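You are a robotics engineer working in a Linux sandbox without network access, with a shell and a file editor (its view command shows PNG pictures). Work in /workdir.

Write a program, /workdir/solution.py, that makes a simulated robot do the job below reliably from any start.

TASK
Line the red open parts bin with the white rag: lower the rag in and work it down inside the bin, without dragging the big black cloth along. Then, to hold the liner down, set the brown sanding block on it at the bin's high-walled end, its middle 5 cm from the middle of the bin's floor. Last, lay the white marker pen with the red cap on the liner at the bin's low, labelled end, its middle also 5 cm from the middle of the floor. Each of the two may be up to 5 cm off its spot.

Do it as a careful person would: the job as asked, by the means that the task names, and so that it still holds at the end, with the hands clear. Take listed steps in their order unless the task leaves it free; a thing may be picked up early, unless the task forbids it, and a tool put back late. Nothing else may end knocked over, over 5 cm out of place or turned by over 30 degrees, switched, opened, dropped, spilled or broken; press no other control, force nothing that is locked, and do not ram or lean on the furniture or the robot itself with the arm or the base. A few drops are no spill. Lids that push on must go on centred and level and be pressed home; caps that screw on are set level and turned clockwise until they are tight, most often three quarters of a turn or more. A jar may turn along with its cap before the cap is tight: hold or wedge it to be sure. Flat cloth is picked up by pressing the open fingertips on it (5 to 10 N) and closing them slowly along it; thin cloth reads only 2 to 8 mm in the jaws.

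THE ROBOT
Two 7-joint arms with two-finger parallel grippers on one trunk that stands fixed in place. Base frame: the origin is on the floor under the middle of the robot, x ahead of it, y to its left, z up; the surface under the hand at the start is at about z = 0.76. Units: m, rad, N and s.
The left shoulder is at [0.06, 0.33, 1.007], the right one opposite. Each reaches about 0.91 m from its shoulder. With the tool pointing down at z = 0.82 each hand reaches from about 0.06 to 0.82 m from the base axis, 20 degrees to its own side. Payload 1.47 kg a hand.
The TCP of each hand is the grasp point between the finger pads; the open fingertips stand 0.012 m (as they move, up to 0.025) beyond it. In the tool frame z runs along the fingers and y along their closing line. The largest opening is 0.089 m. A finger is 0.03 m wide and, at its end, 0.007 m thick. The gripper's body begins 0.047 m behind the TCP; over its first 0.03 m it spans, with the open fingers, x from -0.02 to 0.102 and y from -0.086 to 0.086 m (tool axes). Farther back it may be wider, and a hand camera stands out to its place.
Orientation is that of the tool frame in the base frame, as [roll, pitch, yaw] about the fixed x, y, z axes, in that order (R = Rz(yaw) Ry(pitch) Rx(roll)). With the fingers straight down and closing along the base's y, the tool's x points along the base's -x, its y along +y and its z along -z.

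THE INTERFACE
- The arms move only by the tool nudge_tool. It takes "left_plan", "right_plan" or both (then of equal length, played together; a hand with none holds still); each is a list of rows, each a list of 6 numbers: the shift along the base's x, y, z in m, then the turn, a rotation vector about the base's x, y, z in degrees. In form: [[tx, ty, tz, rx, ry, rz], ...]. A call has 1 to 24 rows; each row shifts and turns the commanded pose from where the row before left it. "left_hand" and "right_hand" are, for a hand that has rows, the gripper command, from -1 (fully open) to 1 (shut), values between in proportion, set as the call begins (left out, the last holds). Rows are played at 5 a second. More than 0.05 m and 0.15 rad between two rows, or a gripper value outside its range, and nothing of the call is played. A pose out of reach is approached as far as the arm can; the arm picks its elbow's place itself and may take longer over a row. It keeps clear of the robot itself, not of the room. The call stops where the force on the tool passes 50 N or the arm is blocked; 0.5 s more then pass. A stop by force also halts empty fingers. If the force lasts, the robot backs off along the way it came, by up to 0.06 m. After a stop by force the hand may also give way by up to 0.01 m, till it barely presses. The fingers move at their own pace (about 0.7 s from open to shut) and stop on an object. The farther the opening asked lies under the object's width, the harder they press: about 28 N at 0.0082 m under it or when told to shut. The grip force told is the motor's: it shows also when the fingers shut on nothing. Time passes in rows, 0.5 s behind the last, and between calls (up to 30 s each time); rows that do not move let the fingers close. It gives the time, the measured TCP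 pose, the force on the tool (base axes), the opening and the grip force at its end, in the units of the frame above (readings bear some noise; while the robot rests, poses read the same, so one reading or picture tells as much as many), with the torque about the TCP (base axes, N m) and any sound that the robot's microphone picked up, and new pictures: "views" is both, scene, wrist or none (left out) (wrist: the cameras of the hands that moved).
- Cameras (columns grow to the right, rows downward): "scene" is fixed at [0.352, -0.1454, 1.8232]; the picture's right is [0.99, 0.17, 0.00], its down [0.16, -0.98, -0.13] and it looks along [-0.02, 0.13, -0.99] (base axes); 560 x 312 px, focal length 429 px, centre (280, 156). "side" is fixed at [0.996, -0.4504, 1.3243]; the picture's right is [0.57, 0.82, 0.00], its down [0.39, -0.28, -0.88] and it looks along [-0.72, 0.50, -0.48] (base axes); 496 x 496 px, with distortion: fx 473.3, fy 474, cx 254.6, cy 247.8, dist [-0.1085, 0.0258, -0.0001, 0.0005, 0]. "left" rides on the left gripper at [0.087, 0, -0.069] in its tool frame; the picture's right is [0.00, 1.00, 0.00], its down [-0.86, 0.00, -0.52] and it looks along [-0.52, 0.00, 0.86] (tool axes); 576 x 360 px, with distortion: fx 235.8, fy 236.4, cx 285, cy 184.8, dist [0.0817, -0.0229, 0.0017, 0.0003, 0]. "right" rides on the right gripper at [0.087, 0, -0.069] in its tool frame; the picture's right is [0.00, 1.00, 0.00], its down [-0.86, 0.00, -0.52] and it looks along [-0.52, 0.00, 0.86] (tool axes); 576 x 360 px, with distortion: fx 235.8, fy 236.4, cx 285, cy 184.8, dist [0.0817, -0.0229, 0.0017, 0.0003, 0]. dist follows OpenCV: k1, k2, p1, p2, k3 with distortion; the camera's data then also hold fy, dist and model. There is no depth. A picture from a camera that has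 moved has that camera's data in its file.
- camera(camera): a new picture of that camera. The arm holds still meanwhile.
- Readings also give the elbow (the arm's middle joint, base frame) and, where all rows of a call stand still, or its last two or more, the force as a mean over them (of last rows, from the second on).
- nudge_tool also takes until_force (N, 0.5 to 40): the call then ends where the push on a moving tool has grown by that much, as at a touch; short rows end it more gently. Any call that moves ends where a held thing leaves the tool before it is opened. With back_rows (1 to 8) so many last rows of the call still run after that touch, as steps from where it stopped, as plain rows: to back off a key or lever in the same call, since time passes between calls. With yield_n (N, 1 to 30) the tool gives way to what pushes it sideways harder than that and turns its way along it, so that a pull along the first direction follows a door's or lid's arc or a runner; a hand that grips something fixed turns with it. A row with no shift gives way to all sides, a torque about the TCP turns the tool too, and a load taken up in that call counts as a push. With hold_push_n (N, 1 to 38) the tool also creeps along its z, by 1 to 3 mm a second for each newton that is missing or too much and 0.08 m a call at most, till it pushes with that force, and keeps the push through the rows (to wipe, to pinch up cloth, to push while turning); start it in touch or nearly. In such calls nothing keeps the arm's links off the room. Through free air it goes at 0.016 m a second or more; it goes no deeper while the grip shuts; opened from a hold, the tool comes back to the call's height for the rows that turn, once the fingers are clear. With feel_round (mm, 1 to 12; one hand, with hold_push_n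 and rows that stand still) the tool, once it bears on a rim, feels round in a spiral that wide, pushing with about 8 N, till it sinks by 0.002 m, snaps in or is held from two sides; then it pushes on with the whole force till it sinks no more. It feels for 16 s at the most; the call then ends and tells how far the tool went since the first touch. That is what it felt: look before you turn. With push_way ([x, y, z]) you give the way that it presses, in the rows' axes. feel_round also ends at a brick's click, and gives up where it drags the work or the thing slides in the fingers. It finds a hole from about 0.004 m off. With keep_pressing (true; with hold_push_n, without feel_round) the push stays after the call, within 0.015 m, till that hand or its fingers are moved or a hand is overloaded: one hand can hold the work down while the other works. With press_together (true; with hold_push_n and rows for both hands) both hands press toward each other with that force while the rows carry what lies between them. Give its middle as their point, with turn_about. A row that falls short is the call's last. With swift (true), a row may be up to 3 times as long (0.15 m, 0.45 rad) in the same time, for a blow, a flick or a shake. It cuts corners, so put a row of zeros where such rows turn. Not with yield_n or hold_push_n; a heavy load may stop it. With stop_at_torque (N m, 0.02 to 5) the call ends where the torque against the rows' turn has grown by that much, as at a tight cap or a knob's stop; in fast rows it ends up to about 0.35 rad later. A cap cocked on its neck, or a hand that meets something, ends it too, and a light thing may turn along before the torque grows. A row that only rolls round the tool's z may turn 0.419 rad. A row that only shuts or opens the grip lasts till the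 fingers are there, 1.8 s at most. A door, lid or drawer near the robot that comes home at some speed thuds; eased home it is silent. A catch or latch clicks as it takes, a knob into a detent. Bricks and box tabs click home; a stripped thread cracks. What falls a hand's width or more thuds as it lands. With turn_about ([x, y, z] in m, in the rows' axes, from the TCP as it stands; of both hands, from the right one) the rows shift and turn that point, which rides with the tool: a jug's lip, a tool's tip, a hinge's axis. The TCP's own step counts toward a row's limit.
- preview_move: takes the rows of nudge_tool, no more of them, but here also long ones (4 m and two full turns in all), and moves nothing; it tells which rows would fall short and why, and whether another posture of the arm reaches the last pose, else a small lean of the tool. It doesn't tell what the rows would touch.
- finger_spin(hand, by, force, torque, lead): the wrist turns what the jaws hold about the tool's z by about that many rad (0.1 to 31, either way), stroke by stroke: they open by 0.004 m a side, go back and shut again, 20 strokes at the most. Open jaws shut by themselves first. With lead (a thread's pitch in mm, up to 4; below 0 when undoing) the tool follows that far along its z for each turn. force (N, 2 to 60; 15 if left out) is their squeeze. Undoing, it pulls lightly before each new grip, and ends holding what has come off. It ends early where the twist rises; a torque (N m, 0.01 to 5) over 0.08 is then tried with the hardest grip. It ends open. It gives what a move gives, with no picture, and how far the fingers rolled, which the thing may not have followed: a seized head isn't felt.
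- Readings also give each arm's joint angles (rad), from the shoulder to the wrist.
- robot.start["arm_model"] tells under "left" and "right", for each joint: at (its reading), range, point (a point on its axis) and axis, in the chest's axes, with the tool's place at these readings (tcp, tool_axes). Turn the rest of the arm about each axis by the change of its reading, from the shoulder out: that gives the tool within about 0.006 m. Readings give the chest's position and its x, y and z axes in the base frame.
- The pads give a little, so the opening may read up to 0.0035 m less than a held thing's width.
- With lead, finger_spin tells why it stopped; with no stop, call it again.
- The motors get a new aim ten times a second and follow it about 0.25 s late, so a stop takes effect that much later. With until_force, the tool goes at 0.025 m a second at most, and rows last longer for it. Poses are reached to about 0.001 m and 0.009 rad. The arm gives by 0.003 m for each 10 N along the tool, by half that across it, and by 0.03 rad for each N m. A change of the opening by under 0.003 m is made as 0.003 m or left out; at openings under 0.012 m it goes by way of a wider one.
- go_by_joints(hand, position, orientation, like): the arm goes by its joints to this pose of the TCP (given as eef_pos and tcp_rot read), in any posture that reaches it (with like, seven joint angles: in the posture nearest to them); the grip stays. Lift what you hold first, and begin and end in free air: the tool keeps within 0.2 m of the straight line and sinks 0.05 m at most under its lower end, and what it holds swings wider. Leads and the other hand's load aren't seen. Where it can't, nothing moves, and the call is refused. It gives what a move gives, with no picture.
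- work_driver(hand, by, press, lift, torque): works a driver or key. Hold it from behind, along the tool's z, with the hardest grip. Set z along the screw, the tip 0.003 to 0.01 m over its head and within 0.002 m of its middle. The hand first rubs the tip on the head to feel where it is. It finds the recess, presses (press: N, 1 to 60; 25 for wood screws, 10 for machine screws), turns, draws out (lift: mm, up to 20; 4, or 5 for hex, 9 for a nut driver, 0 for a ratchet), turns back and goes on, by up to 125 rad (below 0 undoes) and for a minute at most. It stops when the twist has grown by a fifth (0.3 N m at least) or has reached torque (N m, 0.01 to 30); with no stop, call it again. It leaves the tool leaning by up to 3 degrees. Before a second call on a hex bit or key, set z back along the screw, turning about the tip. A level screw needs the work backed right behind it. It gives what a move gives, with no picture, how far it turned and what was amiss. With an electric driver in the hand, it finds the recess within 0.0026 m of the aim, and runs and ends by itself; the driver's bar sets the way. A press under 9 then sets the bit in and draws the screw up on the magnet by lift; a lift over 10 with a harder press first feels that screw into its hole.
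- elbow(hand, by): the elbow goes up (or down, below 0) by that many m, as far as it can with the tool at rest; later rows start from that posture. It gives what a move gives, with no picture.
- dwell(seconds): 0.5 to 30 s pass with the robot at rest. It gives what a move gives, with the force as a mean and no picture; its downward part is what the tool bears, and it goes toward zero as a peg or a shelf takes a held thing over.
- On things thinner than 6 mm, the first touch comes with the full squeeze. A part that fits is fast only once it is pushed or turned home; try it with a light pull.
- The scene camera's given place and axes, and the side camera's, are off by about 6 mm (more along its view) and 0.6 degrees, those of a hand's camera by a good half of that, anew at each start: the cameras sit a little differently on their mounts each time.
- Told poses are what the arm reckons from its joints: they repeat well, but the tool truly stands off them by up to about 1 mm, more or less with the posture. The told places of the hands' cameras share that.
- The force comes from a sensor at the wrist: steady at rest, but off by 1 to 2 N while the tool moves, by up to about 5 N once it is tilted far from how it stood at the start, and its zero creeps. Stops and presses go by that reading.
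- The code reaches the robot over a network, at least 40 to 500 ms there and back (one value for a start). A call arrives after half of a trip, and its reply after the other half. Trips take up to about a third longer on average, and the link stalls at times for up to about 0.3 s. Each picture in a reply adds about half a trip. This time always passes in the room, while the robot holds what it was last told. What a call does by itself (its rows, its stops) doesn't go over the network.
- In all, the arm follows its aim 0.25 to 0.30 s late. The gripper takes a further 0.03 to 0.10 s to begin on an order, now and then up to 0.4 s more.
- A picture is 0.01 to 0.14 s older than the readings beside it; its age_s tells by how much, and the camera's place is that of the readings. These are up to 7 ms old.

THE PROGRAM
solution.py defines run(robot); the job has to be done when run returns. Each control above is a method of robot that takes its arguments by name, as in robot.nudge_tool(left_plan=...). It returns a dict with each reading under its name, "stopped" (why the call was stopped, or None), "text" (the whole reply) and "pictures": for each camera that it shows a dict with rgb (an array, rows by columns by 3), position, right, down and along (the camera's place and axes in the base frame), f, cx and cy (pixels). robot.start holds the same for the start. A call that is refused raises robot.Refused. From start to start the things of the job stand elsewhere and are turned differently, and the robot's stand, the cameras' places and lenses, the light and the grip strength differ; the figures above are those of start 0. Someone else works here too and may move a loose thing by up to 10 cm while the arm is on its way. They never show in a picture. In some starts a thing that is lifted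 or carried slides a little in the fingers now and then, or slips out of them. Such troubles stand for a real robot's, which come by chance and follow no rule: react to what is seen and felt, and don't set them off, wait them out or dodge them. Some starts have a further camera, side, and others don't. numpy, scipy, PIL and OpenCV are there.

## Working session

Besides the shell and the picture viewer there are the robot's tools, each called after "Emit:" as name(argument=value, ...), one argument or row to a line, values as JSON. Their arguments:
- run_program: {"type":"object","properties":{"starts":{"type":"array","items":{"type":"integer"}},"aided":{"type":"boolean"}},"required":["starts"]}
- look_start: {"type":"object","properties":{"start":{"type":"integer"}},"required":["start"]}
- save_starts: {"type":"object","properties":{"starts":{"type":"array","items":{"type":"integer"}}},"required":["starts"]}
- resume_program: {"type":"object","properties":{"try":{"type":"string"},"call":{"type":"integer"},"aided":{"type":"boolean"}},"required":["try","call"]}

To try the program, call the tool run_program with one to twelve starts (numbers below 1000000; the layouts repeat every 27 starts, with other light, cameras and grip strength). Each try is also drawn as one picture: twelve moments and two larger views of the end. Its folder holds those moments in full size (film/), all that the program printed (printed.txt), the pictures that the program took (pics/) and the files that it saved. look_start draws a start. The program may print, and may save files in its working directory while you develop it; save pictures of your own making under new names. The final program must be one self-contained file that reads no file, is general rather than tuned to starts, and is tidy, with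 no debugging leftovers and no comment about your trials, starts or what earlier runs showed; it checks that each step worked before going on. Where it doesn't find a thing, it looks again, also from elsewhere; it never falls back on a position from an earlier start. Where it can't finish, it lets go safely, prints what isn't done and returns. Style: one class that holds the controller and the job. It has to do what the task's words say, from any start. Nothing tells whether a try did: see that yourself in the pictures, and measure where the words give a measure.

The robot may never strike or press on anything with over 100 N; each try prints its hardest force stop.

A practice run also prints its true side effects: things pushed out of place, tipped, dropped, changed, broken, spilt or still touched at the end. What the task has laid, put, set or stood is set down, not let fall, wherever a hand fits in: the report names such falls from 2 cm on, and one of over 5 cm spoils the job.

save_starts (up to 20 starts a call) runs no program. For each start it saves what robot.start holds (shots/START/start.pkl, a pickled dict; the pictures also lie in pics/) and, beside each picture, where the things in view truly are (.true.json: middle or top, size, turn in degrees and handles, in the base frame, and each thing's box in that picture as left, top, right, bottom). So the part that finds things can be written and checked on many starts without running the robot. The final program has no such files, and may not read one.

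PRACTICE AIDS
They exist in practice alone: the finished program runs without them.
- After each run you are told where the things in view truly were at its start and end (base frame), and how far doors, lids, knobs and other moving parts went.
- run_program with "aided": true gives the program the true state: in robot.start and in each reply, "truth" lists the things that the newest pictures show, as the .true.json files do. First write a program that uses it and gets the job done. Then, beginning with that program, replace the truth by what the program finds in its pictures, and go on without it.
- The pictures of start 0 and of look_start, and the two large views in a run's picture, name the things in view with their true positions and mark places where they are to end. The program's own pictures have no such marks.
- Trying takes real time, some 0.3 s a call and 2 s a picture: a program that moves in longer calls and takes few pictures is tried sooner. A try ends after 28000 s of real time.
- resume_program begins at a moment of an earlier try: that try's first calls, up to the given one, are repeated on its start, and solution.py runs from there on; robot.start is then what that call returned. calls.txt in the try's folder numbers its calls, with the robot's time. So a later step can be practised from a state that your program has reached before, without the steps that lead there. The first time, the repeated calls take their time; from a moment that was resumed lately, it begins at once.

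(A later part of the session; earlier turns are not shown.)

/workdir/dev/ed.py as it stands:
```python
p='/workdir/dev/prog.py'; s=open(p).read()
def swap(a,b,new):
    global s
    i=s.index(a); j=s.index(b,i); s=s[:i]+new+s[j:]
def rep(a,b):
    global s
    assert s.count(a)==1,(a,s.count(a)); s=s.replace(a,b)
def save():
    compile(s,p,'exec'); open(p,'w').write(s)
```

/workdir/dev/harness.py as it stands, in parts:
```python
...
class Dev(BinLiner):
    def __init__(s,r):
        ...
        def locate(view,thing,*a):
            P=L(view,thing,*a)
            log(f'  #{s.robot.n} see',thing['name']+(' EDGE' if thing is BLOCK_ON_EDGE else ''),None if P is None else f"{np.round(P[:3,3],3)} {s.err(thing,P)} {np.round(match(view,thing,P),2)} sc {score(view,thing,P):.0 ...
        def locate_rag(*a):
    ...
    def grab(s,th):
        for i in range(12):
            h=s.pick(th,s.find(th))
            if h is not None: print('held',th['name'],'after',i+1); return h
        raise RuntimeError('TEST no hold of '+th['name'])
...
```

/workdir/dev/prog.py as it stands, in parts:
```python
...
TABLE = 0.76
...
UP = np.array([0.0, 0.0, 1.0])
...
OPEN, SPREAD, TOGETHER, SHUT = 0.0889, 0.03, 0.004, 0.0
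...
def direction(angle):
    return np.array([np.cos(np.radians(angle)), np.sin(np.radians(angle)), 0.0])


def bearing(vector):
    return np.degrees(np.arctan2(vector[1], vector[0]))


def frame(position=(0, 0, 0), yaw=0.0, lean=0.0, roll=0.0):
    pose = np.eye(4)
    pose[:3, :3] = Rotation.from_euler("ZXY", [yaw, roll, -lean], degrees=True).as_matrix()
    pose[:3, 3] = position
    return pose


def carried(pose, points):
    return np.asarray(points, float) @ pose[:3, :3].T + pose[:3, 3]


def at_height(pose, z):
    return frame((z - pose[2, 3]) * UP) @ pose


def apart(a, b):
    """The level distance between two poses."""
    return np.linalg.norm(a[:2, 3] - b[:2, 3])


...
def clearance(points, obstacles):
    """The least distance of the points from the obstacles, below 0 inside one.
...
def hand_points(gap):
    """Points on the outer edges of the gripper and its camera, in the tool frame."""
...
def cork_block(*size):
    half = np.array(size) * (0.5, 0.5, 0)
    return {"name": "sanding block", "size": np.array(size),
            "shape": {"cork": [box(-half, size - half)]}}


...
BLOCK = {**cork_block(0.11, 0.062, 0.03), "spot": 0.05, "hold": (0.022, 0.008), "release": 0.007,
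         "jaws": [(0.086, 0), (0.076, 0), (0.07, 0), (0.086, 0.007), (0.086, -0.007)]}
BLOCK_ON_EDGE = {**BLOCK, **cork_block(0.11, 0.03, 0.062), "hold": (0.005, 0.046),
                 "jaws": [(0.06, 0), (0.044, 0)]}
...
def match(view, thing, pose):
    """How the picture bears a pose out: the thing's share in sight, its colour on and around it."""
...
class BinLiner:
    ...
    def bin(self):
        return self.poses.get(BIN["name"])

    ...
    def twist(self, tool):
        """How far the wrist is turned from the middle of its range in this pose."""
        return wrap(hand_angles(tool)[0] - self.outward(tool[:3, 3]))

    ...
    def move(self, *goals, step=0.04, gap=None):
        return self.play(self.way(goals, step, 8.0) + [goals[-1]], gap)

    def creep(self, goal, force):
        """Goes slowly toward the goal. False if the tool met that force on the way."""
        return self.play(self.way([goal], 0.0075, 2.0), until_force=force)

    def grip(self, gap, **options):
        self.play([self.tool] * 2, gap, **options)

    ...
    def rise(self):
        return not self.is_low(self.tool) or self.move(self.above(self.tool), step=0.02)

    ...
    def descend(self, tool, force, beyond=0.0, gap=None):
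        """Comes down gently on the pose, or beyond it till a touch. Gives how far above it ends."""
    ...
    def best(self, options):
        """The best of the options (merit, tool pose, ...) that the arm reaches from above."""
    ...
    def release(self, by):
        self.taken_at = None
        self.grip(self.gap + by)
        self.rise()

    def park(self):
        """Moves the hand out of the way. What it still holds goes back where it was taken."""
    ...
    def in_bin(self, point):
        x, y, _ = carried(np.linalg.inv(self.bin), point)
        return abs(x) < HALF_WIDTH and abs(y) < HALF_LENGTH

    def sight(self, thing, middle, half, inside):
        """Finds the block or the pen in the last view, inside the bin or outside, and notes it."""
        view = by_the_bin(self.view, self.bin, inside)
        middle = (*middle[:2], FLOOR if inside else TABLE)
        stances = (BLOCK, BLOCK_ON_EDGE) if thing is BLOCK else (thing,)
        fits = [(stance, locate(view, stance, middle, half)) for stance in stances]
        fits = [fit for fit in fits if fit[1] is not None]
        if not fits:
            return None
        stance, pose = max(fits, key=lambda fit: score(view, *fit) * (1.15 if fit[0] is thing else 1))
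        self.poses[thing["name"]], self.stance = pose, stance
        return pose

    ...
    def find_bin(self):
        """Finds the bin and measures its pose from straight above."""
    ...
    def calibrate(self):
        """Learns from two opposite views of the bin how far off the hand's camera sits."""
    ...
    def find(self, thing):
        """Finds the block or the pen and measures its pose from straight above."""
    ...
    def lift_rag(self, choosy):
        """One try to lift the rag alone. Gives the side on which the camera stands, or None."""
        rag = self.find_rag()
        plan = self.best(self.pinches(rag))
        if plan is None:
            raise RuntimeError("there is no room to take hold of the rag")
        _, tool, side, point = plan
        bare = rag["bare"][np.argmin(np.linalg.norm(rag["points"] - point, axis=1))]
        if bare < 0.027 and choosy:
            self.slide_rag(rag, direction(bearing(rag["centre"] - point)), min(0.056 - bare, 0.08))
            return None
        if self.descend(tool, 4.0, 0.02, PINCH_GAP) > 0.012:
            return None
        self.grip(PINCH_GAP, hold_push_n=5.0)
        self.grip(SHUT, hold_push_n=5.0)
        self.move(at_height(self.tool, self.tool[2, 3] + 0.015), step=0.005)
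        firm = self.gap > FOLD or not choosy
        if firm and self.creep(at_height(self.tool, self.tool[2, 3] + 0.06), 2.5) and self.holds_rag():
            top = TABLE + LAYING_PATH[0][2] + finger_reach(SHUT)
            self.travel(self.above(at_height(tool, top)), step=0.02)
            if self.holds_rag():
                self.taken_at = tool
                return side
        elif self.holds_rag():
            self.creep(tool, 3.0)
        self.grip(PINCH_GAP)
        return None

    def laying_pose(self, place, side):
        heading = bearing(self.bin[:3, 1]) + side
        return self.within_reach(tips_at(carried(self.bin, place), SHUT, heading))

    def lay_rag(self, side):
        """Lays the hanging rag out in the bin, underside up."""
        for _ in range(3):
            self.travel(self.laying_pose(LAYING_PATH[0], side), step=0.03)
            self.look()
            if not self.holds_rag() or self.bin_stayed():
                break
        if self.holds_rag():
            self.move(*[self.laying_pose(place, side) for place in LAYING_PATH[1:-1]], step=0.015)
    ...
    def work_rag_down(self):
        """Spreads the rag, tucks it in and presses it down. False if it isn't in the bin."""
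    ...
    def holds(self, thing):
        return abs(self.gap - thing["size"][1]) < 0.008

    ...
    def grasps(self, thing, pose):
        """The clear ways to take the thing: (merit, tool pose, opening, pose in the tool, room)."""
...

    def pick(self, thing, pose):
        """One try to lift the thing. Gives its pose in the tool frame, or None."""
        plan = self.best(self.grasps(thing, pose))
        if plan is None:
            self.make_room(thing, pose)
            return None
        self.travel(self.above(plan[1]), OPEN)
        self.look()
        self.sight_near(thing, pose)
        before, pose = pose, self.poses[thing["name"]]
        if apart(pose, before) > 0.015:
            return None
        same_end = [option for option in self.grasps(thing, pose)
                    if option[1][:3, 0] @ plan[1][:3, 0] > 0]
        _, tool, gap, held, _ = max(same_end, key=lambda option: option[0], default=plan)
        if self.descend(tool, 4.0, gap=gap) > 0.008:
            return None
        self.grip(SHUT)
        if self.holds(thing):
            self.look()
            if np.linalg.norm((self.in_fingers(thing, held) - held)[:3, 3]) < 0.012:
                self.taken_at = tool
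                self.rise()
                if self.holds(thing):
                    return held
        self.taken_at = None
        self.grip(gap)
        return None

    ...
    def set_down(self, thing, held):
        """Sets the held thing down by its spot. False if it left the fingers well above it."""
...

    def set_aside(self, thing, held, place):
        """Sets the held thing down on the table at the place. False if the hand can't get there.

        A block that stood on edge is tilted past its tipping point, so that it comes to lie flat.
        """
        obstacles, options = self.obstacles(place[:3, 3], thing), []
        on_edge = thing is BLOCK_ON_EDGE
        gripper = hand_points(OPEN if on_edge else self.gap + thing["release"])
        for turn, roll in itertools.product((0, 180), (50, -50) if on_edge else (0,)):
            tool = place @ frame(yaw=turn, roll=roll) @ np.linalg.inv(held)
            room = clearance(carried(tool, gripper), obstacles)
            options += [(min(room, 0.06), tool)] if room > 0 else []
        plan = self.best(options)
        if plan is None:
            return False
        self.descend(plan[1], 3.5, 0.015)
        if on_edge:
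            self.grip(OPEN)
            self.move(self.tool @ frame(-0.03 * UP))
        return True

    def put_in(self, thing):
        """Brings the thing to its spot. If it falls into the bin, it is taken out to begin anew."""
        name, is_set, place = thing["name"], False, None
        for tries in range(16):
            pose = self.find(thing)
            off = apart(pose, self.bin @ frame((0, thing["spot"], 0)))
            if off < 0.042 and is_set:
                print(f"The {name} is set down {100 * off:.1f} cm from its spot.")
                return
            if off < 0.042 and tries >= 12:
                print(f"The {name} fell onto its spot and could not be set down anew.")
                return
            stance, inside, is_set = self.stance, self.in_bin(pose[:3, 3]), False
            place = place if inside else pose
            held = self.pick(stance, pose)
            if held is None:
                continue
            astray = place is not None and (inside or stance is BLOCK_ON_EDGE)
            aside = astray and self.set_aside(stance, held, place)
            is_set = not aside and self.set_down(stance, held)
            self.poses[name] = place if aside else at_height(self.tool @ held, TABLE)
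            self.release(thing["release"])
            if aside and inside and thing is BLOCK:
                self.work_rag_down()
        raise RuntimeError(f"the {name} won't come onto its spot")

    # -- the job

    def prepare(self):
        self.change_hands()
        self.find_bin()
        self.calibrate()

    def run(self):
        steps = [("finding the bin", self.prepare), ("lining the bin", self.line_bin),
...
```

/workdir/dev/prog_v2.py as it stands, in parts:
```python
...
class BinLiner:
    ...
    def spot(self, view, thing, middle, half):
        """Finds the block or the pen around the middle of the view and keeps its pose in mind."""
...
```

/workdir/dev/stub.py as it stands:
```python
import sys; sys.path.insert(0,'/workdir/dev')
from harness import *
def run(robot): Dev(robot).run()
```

View /workdir/runs/033_start2/film.png

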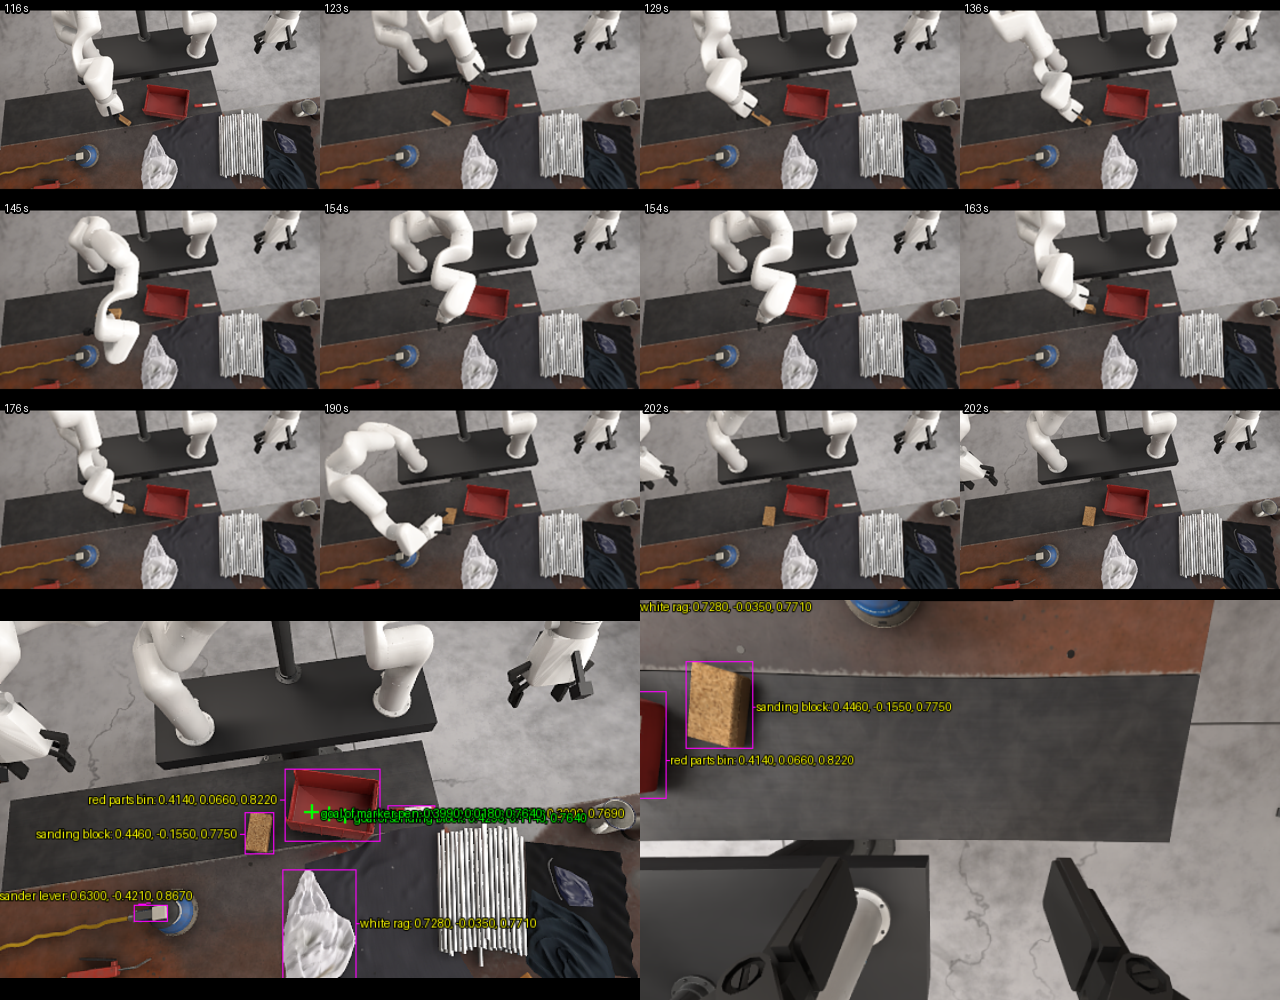

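```bash
cd /workdir; python - <<'E'
import sys; sys.path.insert(0,'dev')
import ed
ed.swap('''BLOCK_ON_EDGE = {''','''PEN = {''','''STANDING_BLOCKS = [{**BLOCK, **cork_block(length, 0.03, height), "hold": (0.005, height - 0.018),
                    "jaws": [(0.06, 0), (0.044, 0)]}
                   for length, height in ((0.11, 0.062), (0.062, 0.11))]
''')
ed.rep("stances = (BLOCK, BLOCK_ON_EDGE) if thing is BLOCK else (thing,)","stances = [thing] + (STANDING_BLOCKS if thing is BLOCK else [])")
ed.rep('''    def pick(self, thing, pose):
        """One try to lift the thing. Gives its pose in the tool frame, or None."""''','''    def take(self, thing, pose):
        """One try to take hold of the thing. Gives its pose in the tool frame, or None."""''')
ed.rep('''                self.taken_at = tool
                self.rise()
                if self.holds(thing):
                    return held
        self.taken_at = None
        self.grip(gap)
        return None
''','''                self.taken_at = tool
                return held
        self.grip(gap)
        return None

    def tip_over(self, pose, held):
        """Tilts the standing block past its tipping point, so that it comes to lie flat."""
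        obstacles = self.obstacles(pose[:3, 3], BLOCK)
        tools = [pose @ frame(0.018 * UP, roll=roll) @ np.linalg.inv(held) for roll in (50, -50)]
        options = [(clearance(carried(tool, hand_points(OPEN)), obstacles), tool) for tool in tools]
        plan = self.best([option for option in options if option[0] > 0])
        if plan is None:
            away = 0.05 * direction(bearing(pose[:3, 3] - self.bin[:3, 3]))
            self.creep(frame(away + 0.002 * UP) @ self.tool, 5.0)
        elif self.move(frame(0.018 * UP) @ self.tool, plan[1], step=0.01):
            self.creep(frame(-0.02 * UP) @ plan[1], 3.5)
            self.grip(OPEN)
            self.move(self.tool @ frame(-0.05 * UP), step=0.02)
''')
ed.swap('''    def set_aside(''','''    # -- the job''','''    def set_aside(self, thing, held, place):
        """Sets the held thing down on the table at the place. False if the hand can't get there."""
        obstacles = self.obstacles(place[:3, 3], thing)
        gripper = hand_points(self.gap + thing["release"])
        tools = [place @ frame(yaw=turn) @ np.linalg.inv(held) for turn in (0, 180)]
        options = [(clearance(carried(tool, gripper), obstacles), tool) for tool in tools]
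        plan = self.best([option for option in options if option[0] > 0])
        if plan is not None:
            self.descend(plan[1], 3.5, 0.015)
        return plan is not None

    def put_in(self, thing):
        """Brings the thing to its spot. If it falls into the bin, it is taken out to begin anew."""
        name, is_set, place = thing["name"], False, None
        for tries in range(16):
            pose = self.find(thing)
            off = apart(pose, self.bin @ frame((0, thing["spot"], 0)))
            if off < 0.042 and is_set:
                print(f"The {name} is set down {100 * off:.1f} cm from its spot.")
                return
            if off < 0.042 and tries >= 12:
                print(f"The {name} fell onto its spot and could not be set down anew.")
                return
            stance, inside = self.stance, self.in_bin(pose[:3, 3])
            place, is_set, aside = place if inside else pose, False, False
            held = self.take(stance, pose)
            if held is None:
                continue
            if stance is not thing and not inside:
                self.tip_over(pose, held)
            else:
                if self.rise() and self.holds(stance):
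                    aside = inside and place is not None and self.set_aside(stance, held, place)
                    is_set = not aside and self.set_down(stance, held)
                self.poses[name] = at_height(self.tool @ held, TABLE)
            self.release(thing["release"])
            if aside and thing is BLOCK:
                self.work_rag_down()
        raise RuntimeError(f"the {name} won't come onto its spot")

''')
ed.save()
s=open('dev/harness.py').read()
s=s.replace("(' EDGE' if thing is BLOCK_ON_EDGE else '')","({.062:' EDGE',.11:' END'}.get(thing['size'][2],''))")
s=s.replace("""            h=s.pick(th,s.find(th))
            if h is not None: print""","""            h=s.take(th,s.find(th))
            if h is not None and not (s.rise() and s.holds(th)): s.release(.007); continue
            if h is not None: print""")
open('dev/harness.py','w').write(s)
E
grep -n "BLOCK_ON_EDGE\|\.pick(" dev/prog.py dev/harness.py
cat > solution.py <<'E'
import sys; sys.path.insert(0,'/workdir/dev')
from harness import *
def run(robot):
    d=Dev(robot); d.hand='right'; d.find_bin(); d.calibrate()
    d.put_in(BLOCK); d.park()
E
```

```text
(no output)
```

Emit:
resume_program(
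  try="019_start2",
  call=67,
  aided=true,
)

```text
start 2: the program ran to its end; ended at 457 s after 201 calls; force stops 0; side effects: none; picture: runs/034_start2/film.png
truly, at the start (base frame, m): white rag middle [0.728, -0.035, 0.771], its own corners [[0.571, -0.034, 0.762], [0.65, -0.093, 0.761], [0.902, -0.116, 0.761], [0.785, 0.069, 0.761]], 90% lying open; red parts bin middle [0.414, 0.066, 0.822], turned -18.0 degrees; sanding block middle [0.456, -0.193, 0.775], turned 7.0 degrees; reject bin top [0.414, 0.066, 0.764], turned -18.0 degrees; marker pen middle [0.446, 0.3, 0.769], turned -93.0 degrees
truly, at the end (base frame, m): white rag middle [0.728, -0.035, 0.771], its own corners [[0.572, -0.034, 0.761], [0.65, -0.093, 0.761], [0.902, -0.116, 0.761], [0.785, 0.069, 0.761]], 90% lying open; red parts bin middle [0.413, 0.067, 0.823], turned -18.0 degrees; sanding block middle [0.429, 0.107, 0.779], turned 25.0 degrees; reject bin top [0.413, 0.067, 0.764], turned -18.0 degrees; marker pen middle [0.446, 0.3, 0.769], turned -93.0 degrees; sander lever middle [0.63, -0.421, 0.867], turned to -11.0 degrees (shut -11.0, open 1.0)
truly, parts that move: sander lever turns from -11 (shut) to 1 (open) degrees: -11 at the start, -11 to -11 on the way, -11 at the end; sander pad turns from 0 (shut) to 360 (open) degrees: -0 at the start, -0 to -0 on the way, -0 at the end; blow gun trigger turns from 0 (shut) to 15 (open) degrees: -0 at the start, -0 to -0 on the way, -0 at the end
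The sanding block is set down 0.7 cm from its spot.
```

```bash
cd /workdir; grep "STOP\|truth\|best\|press\|right=1.00\|see sanding.*err" runs/034_start2/log.txt | cut -c1-150 | head -130
```

```text
  #12 see sanding block [ 0.454 -0.204  0.76 ] err [ -2.3  -5.9 -16. ] 16.4 tilt 90 [1.   0.69 0.04] sc 696
  #12 see sanding block EDGE [ 0.452 -0.194  0.76 ] err [-3.6  3.6  0. ] 3.3 tilt 90 [1.   0.92 0.01] sc 1167
  #12 see sanding block END [ 0.438 -0.186  0.76 ] err [-18.5  12.5  24. ] 7.0 tilt 90 [1.   0.73 0.17] sc 603
  #14 see sanding block EDGE [ 0.454 -0.196  0.76 ] err [-2.1  1.8  0. ] 0.2 tilt 90 [1.   0.93 0.  ] sc 2098
  #14 see sanding block END [ 0.454 -0.2    0.76 ] err [-2.2 -1.6 24. ] -0.6 tilt 90 [1.   0.81 0.2 ] sc 1222
  best 4 0.0240 [48. 20.  0.] tw 30
  #16 see sanding block EDGE [ 0.457 -0.195  0.76 ] err [0.7 2.6 0. ] -0.6 tilt 90 [1.   0.89 0.  ] sc 2782
#19 t=153.4/52 r n=2 right=1.00 [0.455, -0.198, 0.828] F [0.0, 0.0, -0.1] gap 0.03 J7 -0.9 
  best 1 0.0401 [48. 20. 50.] tw 35
  truth sanding block [0.455, -0.198, 0.791] 47.0 -> [0.469, -0.215, 0.798] 49.0 140
#22 t=157.9/61 r n=3 until=3.50 [0.49, -0.233, 0.815] F [-0.3, -0.3, 1.1] gap 0.03 J7 -1.5 STOP row 3 (right hand): force by as much as was a
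  truth sanding block [0.469, -0.214, 0.791] 49.0 -> [0.479, -0.224, 0.781] 47.0 167
  #28 see sanding block [ 0.473 -0.219  0.76 ] err [-2.3  2.2  0. ] -0.5 tilt 180 [1.   0.96 0.  ] sc 3663
  best 10 0.0292 [46. 20.  0.] tw 30
  #30 see sanding block [ 0.475 -0.218  0.76 ] err [-0.   2.5  0. ] -0.5 tilt 180 [1.   0.94 0.  ] sc 4883
  #30 see sanding block END [ 0.487 -0.202  0.76 ] err [12.3 18.8 40. ] 0.2 tilt 180 [1.   1.   0.35] sc 3635
#33 t=180.6/97 r n=2 right=1.00 [0.486, -0.208, 0.788] F [0.0, -0.4, -0.1] gap 0.062 J7 -1.5 
#35 t=182.6/101 r n=11 [0.486, -0.207, 0.875] F [0.2, -0.1, -0.3] gap 0.0 J7 -0.8 STOP row 5 (right hand): the held thing left the tool; the commanded
  truth sanding block [0.473, -0.22, 0.775] 46.0 -> [0.486, -0.226, 0.775] 34.0 180
  #39 see sanding block [ 0.485 -0.224  0.76 ] err [-0.8  2.   0. ] 0.0 tilt 180 [1.   0.96 0.  ] sc 3753
  best 10 0.0292 [34. 20.  0.] tw 19
  #41 see sanding block [ 0.487 -0.224  0.76 ] err [1.3 2.2 0. ] 0.1 tilt 180 [1.   0.94 0.  ] sc 4872
  #41 see sanding block END [ 0.504 -0.212  0.76 ] err [18.  14.1 40. ] -1.1 tilt 180 [1.   1.   0.35] sc 3607
#44 t=200.8/127 r n=2 right=1.00 [0.5, -0.215, 0.788] F [0.4, -0.5, -0.4] gap 0.0624 J7 -1.2 
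#46 t=202.8/131 r n=11 [0.5, -0.216, 0.881] F [0.4, -0.4, -0.3] gap 0.0 J7 -0.5 STOP row 5 (right hand): the held thing left the tool; the commanded p
  truth sanding block [0.485, -0.225, 0.775] 35.0 -> [0.492, -0.221, 0.775] 33.0 180
  #50 see sanding block [ 0.491 -0.219  0.76 ] err [-0.8  1.5  0. ] -0.8 tilt 180 [1.   0.95 0.  ] sc 3730
  best 10 0.0292 [32. 20.  0.] tw 17
  #52 see sanding block [ 0.495 -0.218  0.76 ] err [2.7 3.2 0. ] -0.6 tilt 180 [1.   0.94 0.  ] sc 4844
#55 t=220.8/160 r n=2 right=1.00 [0.507, -0.21, 0.787] F [0.0, -0.2, 0.3] gap 0.062 J7 -1.2 
#57 t=223.5/167 r n=11 [0.507, -0.21, 0.943] F [0.0, -0.1, -0.4] gap 0.0 J7 -0.3 STOP row 9 (right hand): the held thing left the tool; the commanded 
  #60 see sanding block [ 0.492 -0.218  0.76 ] err [1.1 2.2 0. ] 5.5 tilt 180 [1.   0.95 0.  ] sc 3675
  best 10 0.0292 [38. 20.  0.] tw 23
  #62 see sanding block [ 0.493 -0.217  0.76 ] err [2.2 2.9 0. ] 5.6 tilt 180 [1.   0.94 0.  ] sc 4879
#65 t=239.6/197 r n=2 right=1.00 [0.505, -0.208, 0.787] F [-0.3, -0.3, -0.1] gap 0.0624 J7 -1.4 
#67 t=242.9/209 r n=11 [0.506, -0.208, 0.98] F [0.3, 0.0, -0.3] gap 0.0308 J7 -0.3 STOP row 11 (right hand): the held thing left the tool; the command
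  truth sanding block [0.492, -0.219, 0.775] 39.0 -> [0.468, -0.08, 0.797] 20.0 87
  truth sanding block [0.468, -0.08, 0.797] 20.0 -> [0.468, -0.091, 0.791] 22.0 90
  #70 see sanding block EDGE [ 0.465 -0.081  0.76 ] err [-3.2  9.8  0. ] -16.5 tilt 90 [0.87 0.64 0.03] sc 1062
  #70 see sanding block END [ 0.441 -0.077  0.76 ] err [-26.9  13.9  24. ] 0.0 tilt 90 [0.75 0.7  0.25] sc 689
  #72 see sanding block EDGE [ 0.468 -0.089  0.76 ] err [-0.3  2.   0. ] -0.7 tilt 90 [1.   0.91 0.  ] sc 2006
  #72 see sanding block END [ 0.478 -0.084  0.76 ] err [ 9.9  7.  24. ] -7.2 tilt 90 [1.   0.79 0.11] sc 1185
  best 0 None
  press [ 0.468 -0.089  0.822] [0.033 0.013 0.   ] 0
  best 12 0.0072 [-69.  10.   0.] tw -98
#74 t=261.2/243 r n=16 until=3.00 [0.472, -0.101, 0.849] F [0.0, -0.1, 0.6] gap 0.0304 J7 1.9 STOP row 16 (right hand): force by as much as was 
  truth sanding block [0.468, -0.091, 0.791] 22.0 -> [0.5, -0.078, 0.791] 22.0 90
  #78 see sanding block EDGE [ 0.498 -0.08   0.76 ] err [-1.8 -1.7  0. ] 1.2 tilt 90 [1.   0.91 0.  ] sc 2032
  #78 see sanding block END [ 0.504 -0.076  0.76 ] err [ 3.8  1.8 24. ] 5.6 tilt 90 [1.   0.8  0.09] sc 1268
  best 2 None
  press [ 0.498 -0.08   0.822] [0.006 0.002 0.   ] 0
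  best 15 0.0098 [-67.  -0.   0.] tw -97
#80 t=276.2/267 r n=16 until=3.00 [0.498, -0.08, 0.847] F [-0.1, -0.2, 0.2] gap 0.03 J7 1.6 STOP row 15 (right hand): force by as much as was 
  #84 see sanding block EDGE [ 0.505 -0.077  0.76 ] err [-0.3 -2.2  0. ] 1.4 tilt 90 [1.   0.92 0.01] sc 2030
  #84 see sanding block END [ 0.51  -0.075  0.76 ] err [ 5.5  0.5 24. ] -6.0 tilt 90 [1.   0.8  0.15] sc 1206
  best 2 None
  press [ 0.505 -0.077  0.822] [0.006 0.002 0.   ] 0
  best 15 0.0103 [-67.  10.   0.] tw -95
#86 t=290.4/304 r n=16 until=3.00 [0.509, -0.088, 0.849] F [-0.4, -0.4, 0.5] gap 0.0296 J7 1.8 STOP row 16 (right hand): force by as much as was 
  #90 see sanding block EDGE [ 0.511 -0.073  0.76 ] err [ 0.6 -1.3  0. ] 0.5 tilt 90 [1.  0.9 0. ] sc 1967
  #90 see sanding block END [ 0.514 -0.071  0.76 ] err [ 4.3  1.2 24. ] 3.2 tilt 90 [1.   0.81 0.16] sc 1207
  best 2 None
  press [ 0.511 -0.073  0.822] [0.006 0.002 0.   ] 0
  best 16 0.0112 [112.  20.   0.] tw 82
#93 t=309.1/347 r n=16 until=3.00 [0.509, -0.067, 0.85] F [-0.6, -0.8, 0.2] gap 0.03 J7 -1.9 STOP row 16 (right hand): force by as much as was 
  #97 see sanding block EDGE [ 0.514 -0.069  0.76 ] err [-0.6  1.4  0. ] 0.0 tilt 90 [1.   0.93 0.  ] sc 2117
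  #97 see sanding block END [ 0.509 -0.075  0.76 ] err [-5.8 -4.9 24. ] 0.8 tilt 90 [1.   0.81 0.18] sc 1262
  best 2 None
  press [ 0.514 -0.069  0.822] [0.006 0.002 0.   ] 0
  best 16 0.0130 [112.  20.   0.] tw 81
#99 t=323.1/379 r n=16 until=3.00 [0.512, -0.062, 0.85] F [-0.9, -0.5, 0.3] gap 0.0296 J7 -1.9 STOP row 15 (right hand): force by as much as was 
  #103 see sanding block EDGE [ 0.518 -0.066  0.76 ] err [-2.1  0.7  0. ] -0.4 tilt 90 [1.   0.91 0.  ] sc 2023
  #103 see sanding block END [ 0.526 -0.065  0.76 ] err [ 6.1  2.4 24. ] -4.4 tilt 90 [1.   0.81 0.14] sc 1231
  best 2 None
  press [ 0.518 -0.066  0.822] [0.006 0.002 0.   ] 0
  best 16 0.0130 [112.  20.   0.] tw 81
#105 t=336.8/411 r n=16 until=3.00 [0.516, -0.06, 0.85] F [-0.2, -0.5, 0.0] gap 0.03 J7 -1.9 STOP row 16 (right hand): force by as much as was 
  #109 see sanding block EDGE [ 0.525 -0.065  0.76 ] err [-1.1  1.2  0. ] -1.0 tilt 90 [1.   0.91 0.  ] sc 1969
  #109 see sanding block END [ 0.53  -0.064  0.76 ] err [ 3.9  1.5 24. ] -4.8 tilt 90 [1.   0.79 0.15] sc 1169
  best 2 None
  press [ 0.525 -0.065  0.822] [0.006 0.002 0.   ] 0
  best 19 0.0143 [111.  -0.   0.] tw 81
#111 t=351.0/442 r n=16 until=3.00 [0.525, -0.065, 0.847] F [-0.1, -0.5, 0.2] gap 0.03 J7 -1.5 STOP row 15 (right hand): force by as much as was 
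  #115 see sanding block EDGE [ 0.528 -0.063  0.76 ] err [-3.5  0.7  0. ] -0.7 tilt 90 [1.   0.91 0.  ] sc 1985
  #115 see sanding block END [ 0.535 -0.061  0.76 ] err [ 3.7  2.6 24. ] -5.9 tilt 90 [1.   0.79 0.15] sc 1185
  best 2 None
  press [ 0.528 -0.063  0.822] [0.006 0.002 0.   ] 0
  best 19 0.0150 [111.  -0.   0.] tw 82
#117 t=365.5/481 r n=16 until=3.00 [0.528, -0.063, 0.847] F [-0.3, -0.2, -0.1] gap 0.03 J7 -1.5 STOP row 15 (right hand): force by as much as was 
  #121 see sanding block EDGE [ 0.533 -0.061  0.76 ] err [-2.5  1.4  0. ] -0.3 tilt 90 [1.   0.91 0.  ] sc 2019
  #121 see sanding block END [ 0.537 -0.062  0.76 ] err [ 1.2 -0.4 24. ] -0.6 tilt 90 [1.   0.81 0.17] sc 1245
  best 4 0.0140 [22. 20. -0.] tw -8
  #123 see sanding block EDGE [ 0.537 -0.061  0.76 ] err [1.2 0.5 0. ] -1.4 tilt 90 [1.  0.9 0. ] sc 2814
#126 t=384.0/529 r n=2 right=1.00 [0.534, -0.063, 0.828] F [-0.2, -0.2, -0.4] gap 0.03 J7 0.2 
  best 1 0.0666 [22. 20. 50.] tw -3
  truth sanding block [0.536, -0.062, 0.791] 21.0 -> [0.541, -0.083, 0.798] 22.0 39
#129 t=388.4/556 r n=3 until=3.50 [0.55, -0.109, 0.814] F [0.1, -0.2, -0.1] gap 0.03 J7 -1.1 STOP row 3 (right hand): force by as much as was a
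  truth sanding block [0.541, -0.083, 0.791] 22.0 -> [0.546, -0.096, 0.781] 20.0 12
  #135 see sanding block [ 0.542 -0.09   0.76 ] err [-1.2  2.4  0. ] 0.1 tilt 0 [1.   0.95 0.  ] sc 3605
  #135 see sanding block EDGE [ 0.543 -0.098  0.76 ] err [ 0.5 -6.3 16. ] 0.8 tilt 0 [1.   0.89 0.28] sc 2060
  best 10 0.0292 [18. 20.  0.] tw -8
  #137 see sanding block [ 0.544 -0.091  0.76 ] err [1.4 1.2 0. ] 1.4 tilt 0 [1.   0.93 0.  ] sc 4726
  #137 see sanding block END [ 0.565 -0.087  0.76 ] err [21.5  4.7 40. ] 1.1 tilt 0 [1.   1.   0.33] sc 3619
#140 t=410.4/613 r n=2 right=1.00 [0.558, -0.085, 0.788] F [-0.2, 0.4, 1.0] gap 0.062 J7 0.6 
  truth sanding block [0.542, -0.091, 0.775] 19.0 -> [0.542, -0.091, 0.964] 19.0 4
  best 152 0.0046 [27. 20.  0.] tw -22
  truth sanding block [0.542, -0.091, 0.964] 19.0 -> [0.431, 0.097, 0.964] 27.0 4
  best 152 0.0047 [25. 20.  0.] tw -24
  truth sanding block [0.431, 0.097, 0.964] 27.0 -> [0.43, 0.108, 0.964] 25.0 4
  truth sanding block [0.43, 0.108, 0.964] 25.0 -> [0.43, 0.108, 0.787] 25.0 4
#147 t=428.3/673 r n=3 until=3.50 [0.445, 0.115, 0.798] F [0.2, -0.3, -1.1] gap 0.062 J7 1.1 STOP row 2 (right hand): force by as much as was a
  #158 see sanding block [0.428 0.107 0.767] err [-0.8  0.3  3. ] 0.6 tilt 0 [1.   0.99 0.01] sc 4176
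  #158 see sanding block EDGE [0.419 0.115 0.767] err [-9.9  8.3 19. ] 1.9 tilt 0 [1.  0.9 0.3] sc 2164
```

```bash
cd /workdir
python - <<'E'
import sys; sys.path.insert(0,'dev')
import ed
ed.rep('''            if room > 0.001:
                merit = min(room, 0.012) + 0.2 * gap''','''            if room > 0.001 and abs(self.twist(tool)) < WRIST_RANGE:
                merit = min(room, 0.012) + 0.2 * gap''')
ed.rep("abs(self.twist(option[1])) > 168 or any(","abs(self.twist(option[1])) > WRIST_RANGE or any(")
ed.rep('''LEAN = 20.0
''','''LEAN, WRIST_RANGE = 20.0, 168.0
''')
ed.rep('''        moves = []
''','''        out_of_reach, moves = [option[1][:3, 0] for option in self.grasps(thing, pose)], []
''')
ed.rep('''                rooms = [option[-1] for option in self.grasps(thing, goal)]
''','''                rooms = [option[-1] for option in self.grasps(thing, goal)
                         if all(option[1][:3, 0] @ axis < 0.9 for axis in out_of_reach)]
''')
ed.rep('''        fits = [fit for fit in fits if fit[1] is not None]
''','''        fits = [(stance, pose) for stance, pose in fits
                if pose is not None and (stance is thing or match(view, stance, pose)[2] < 0.12)]
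''')
ed.rep("for tries in range(16):","for tries in range(20):")
ed.rep("tries >= 12","tries >= 16")
ed.save()
E
cp dev/stub.py solution.py
```

```text
(no output)
```

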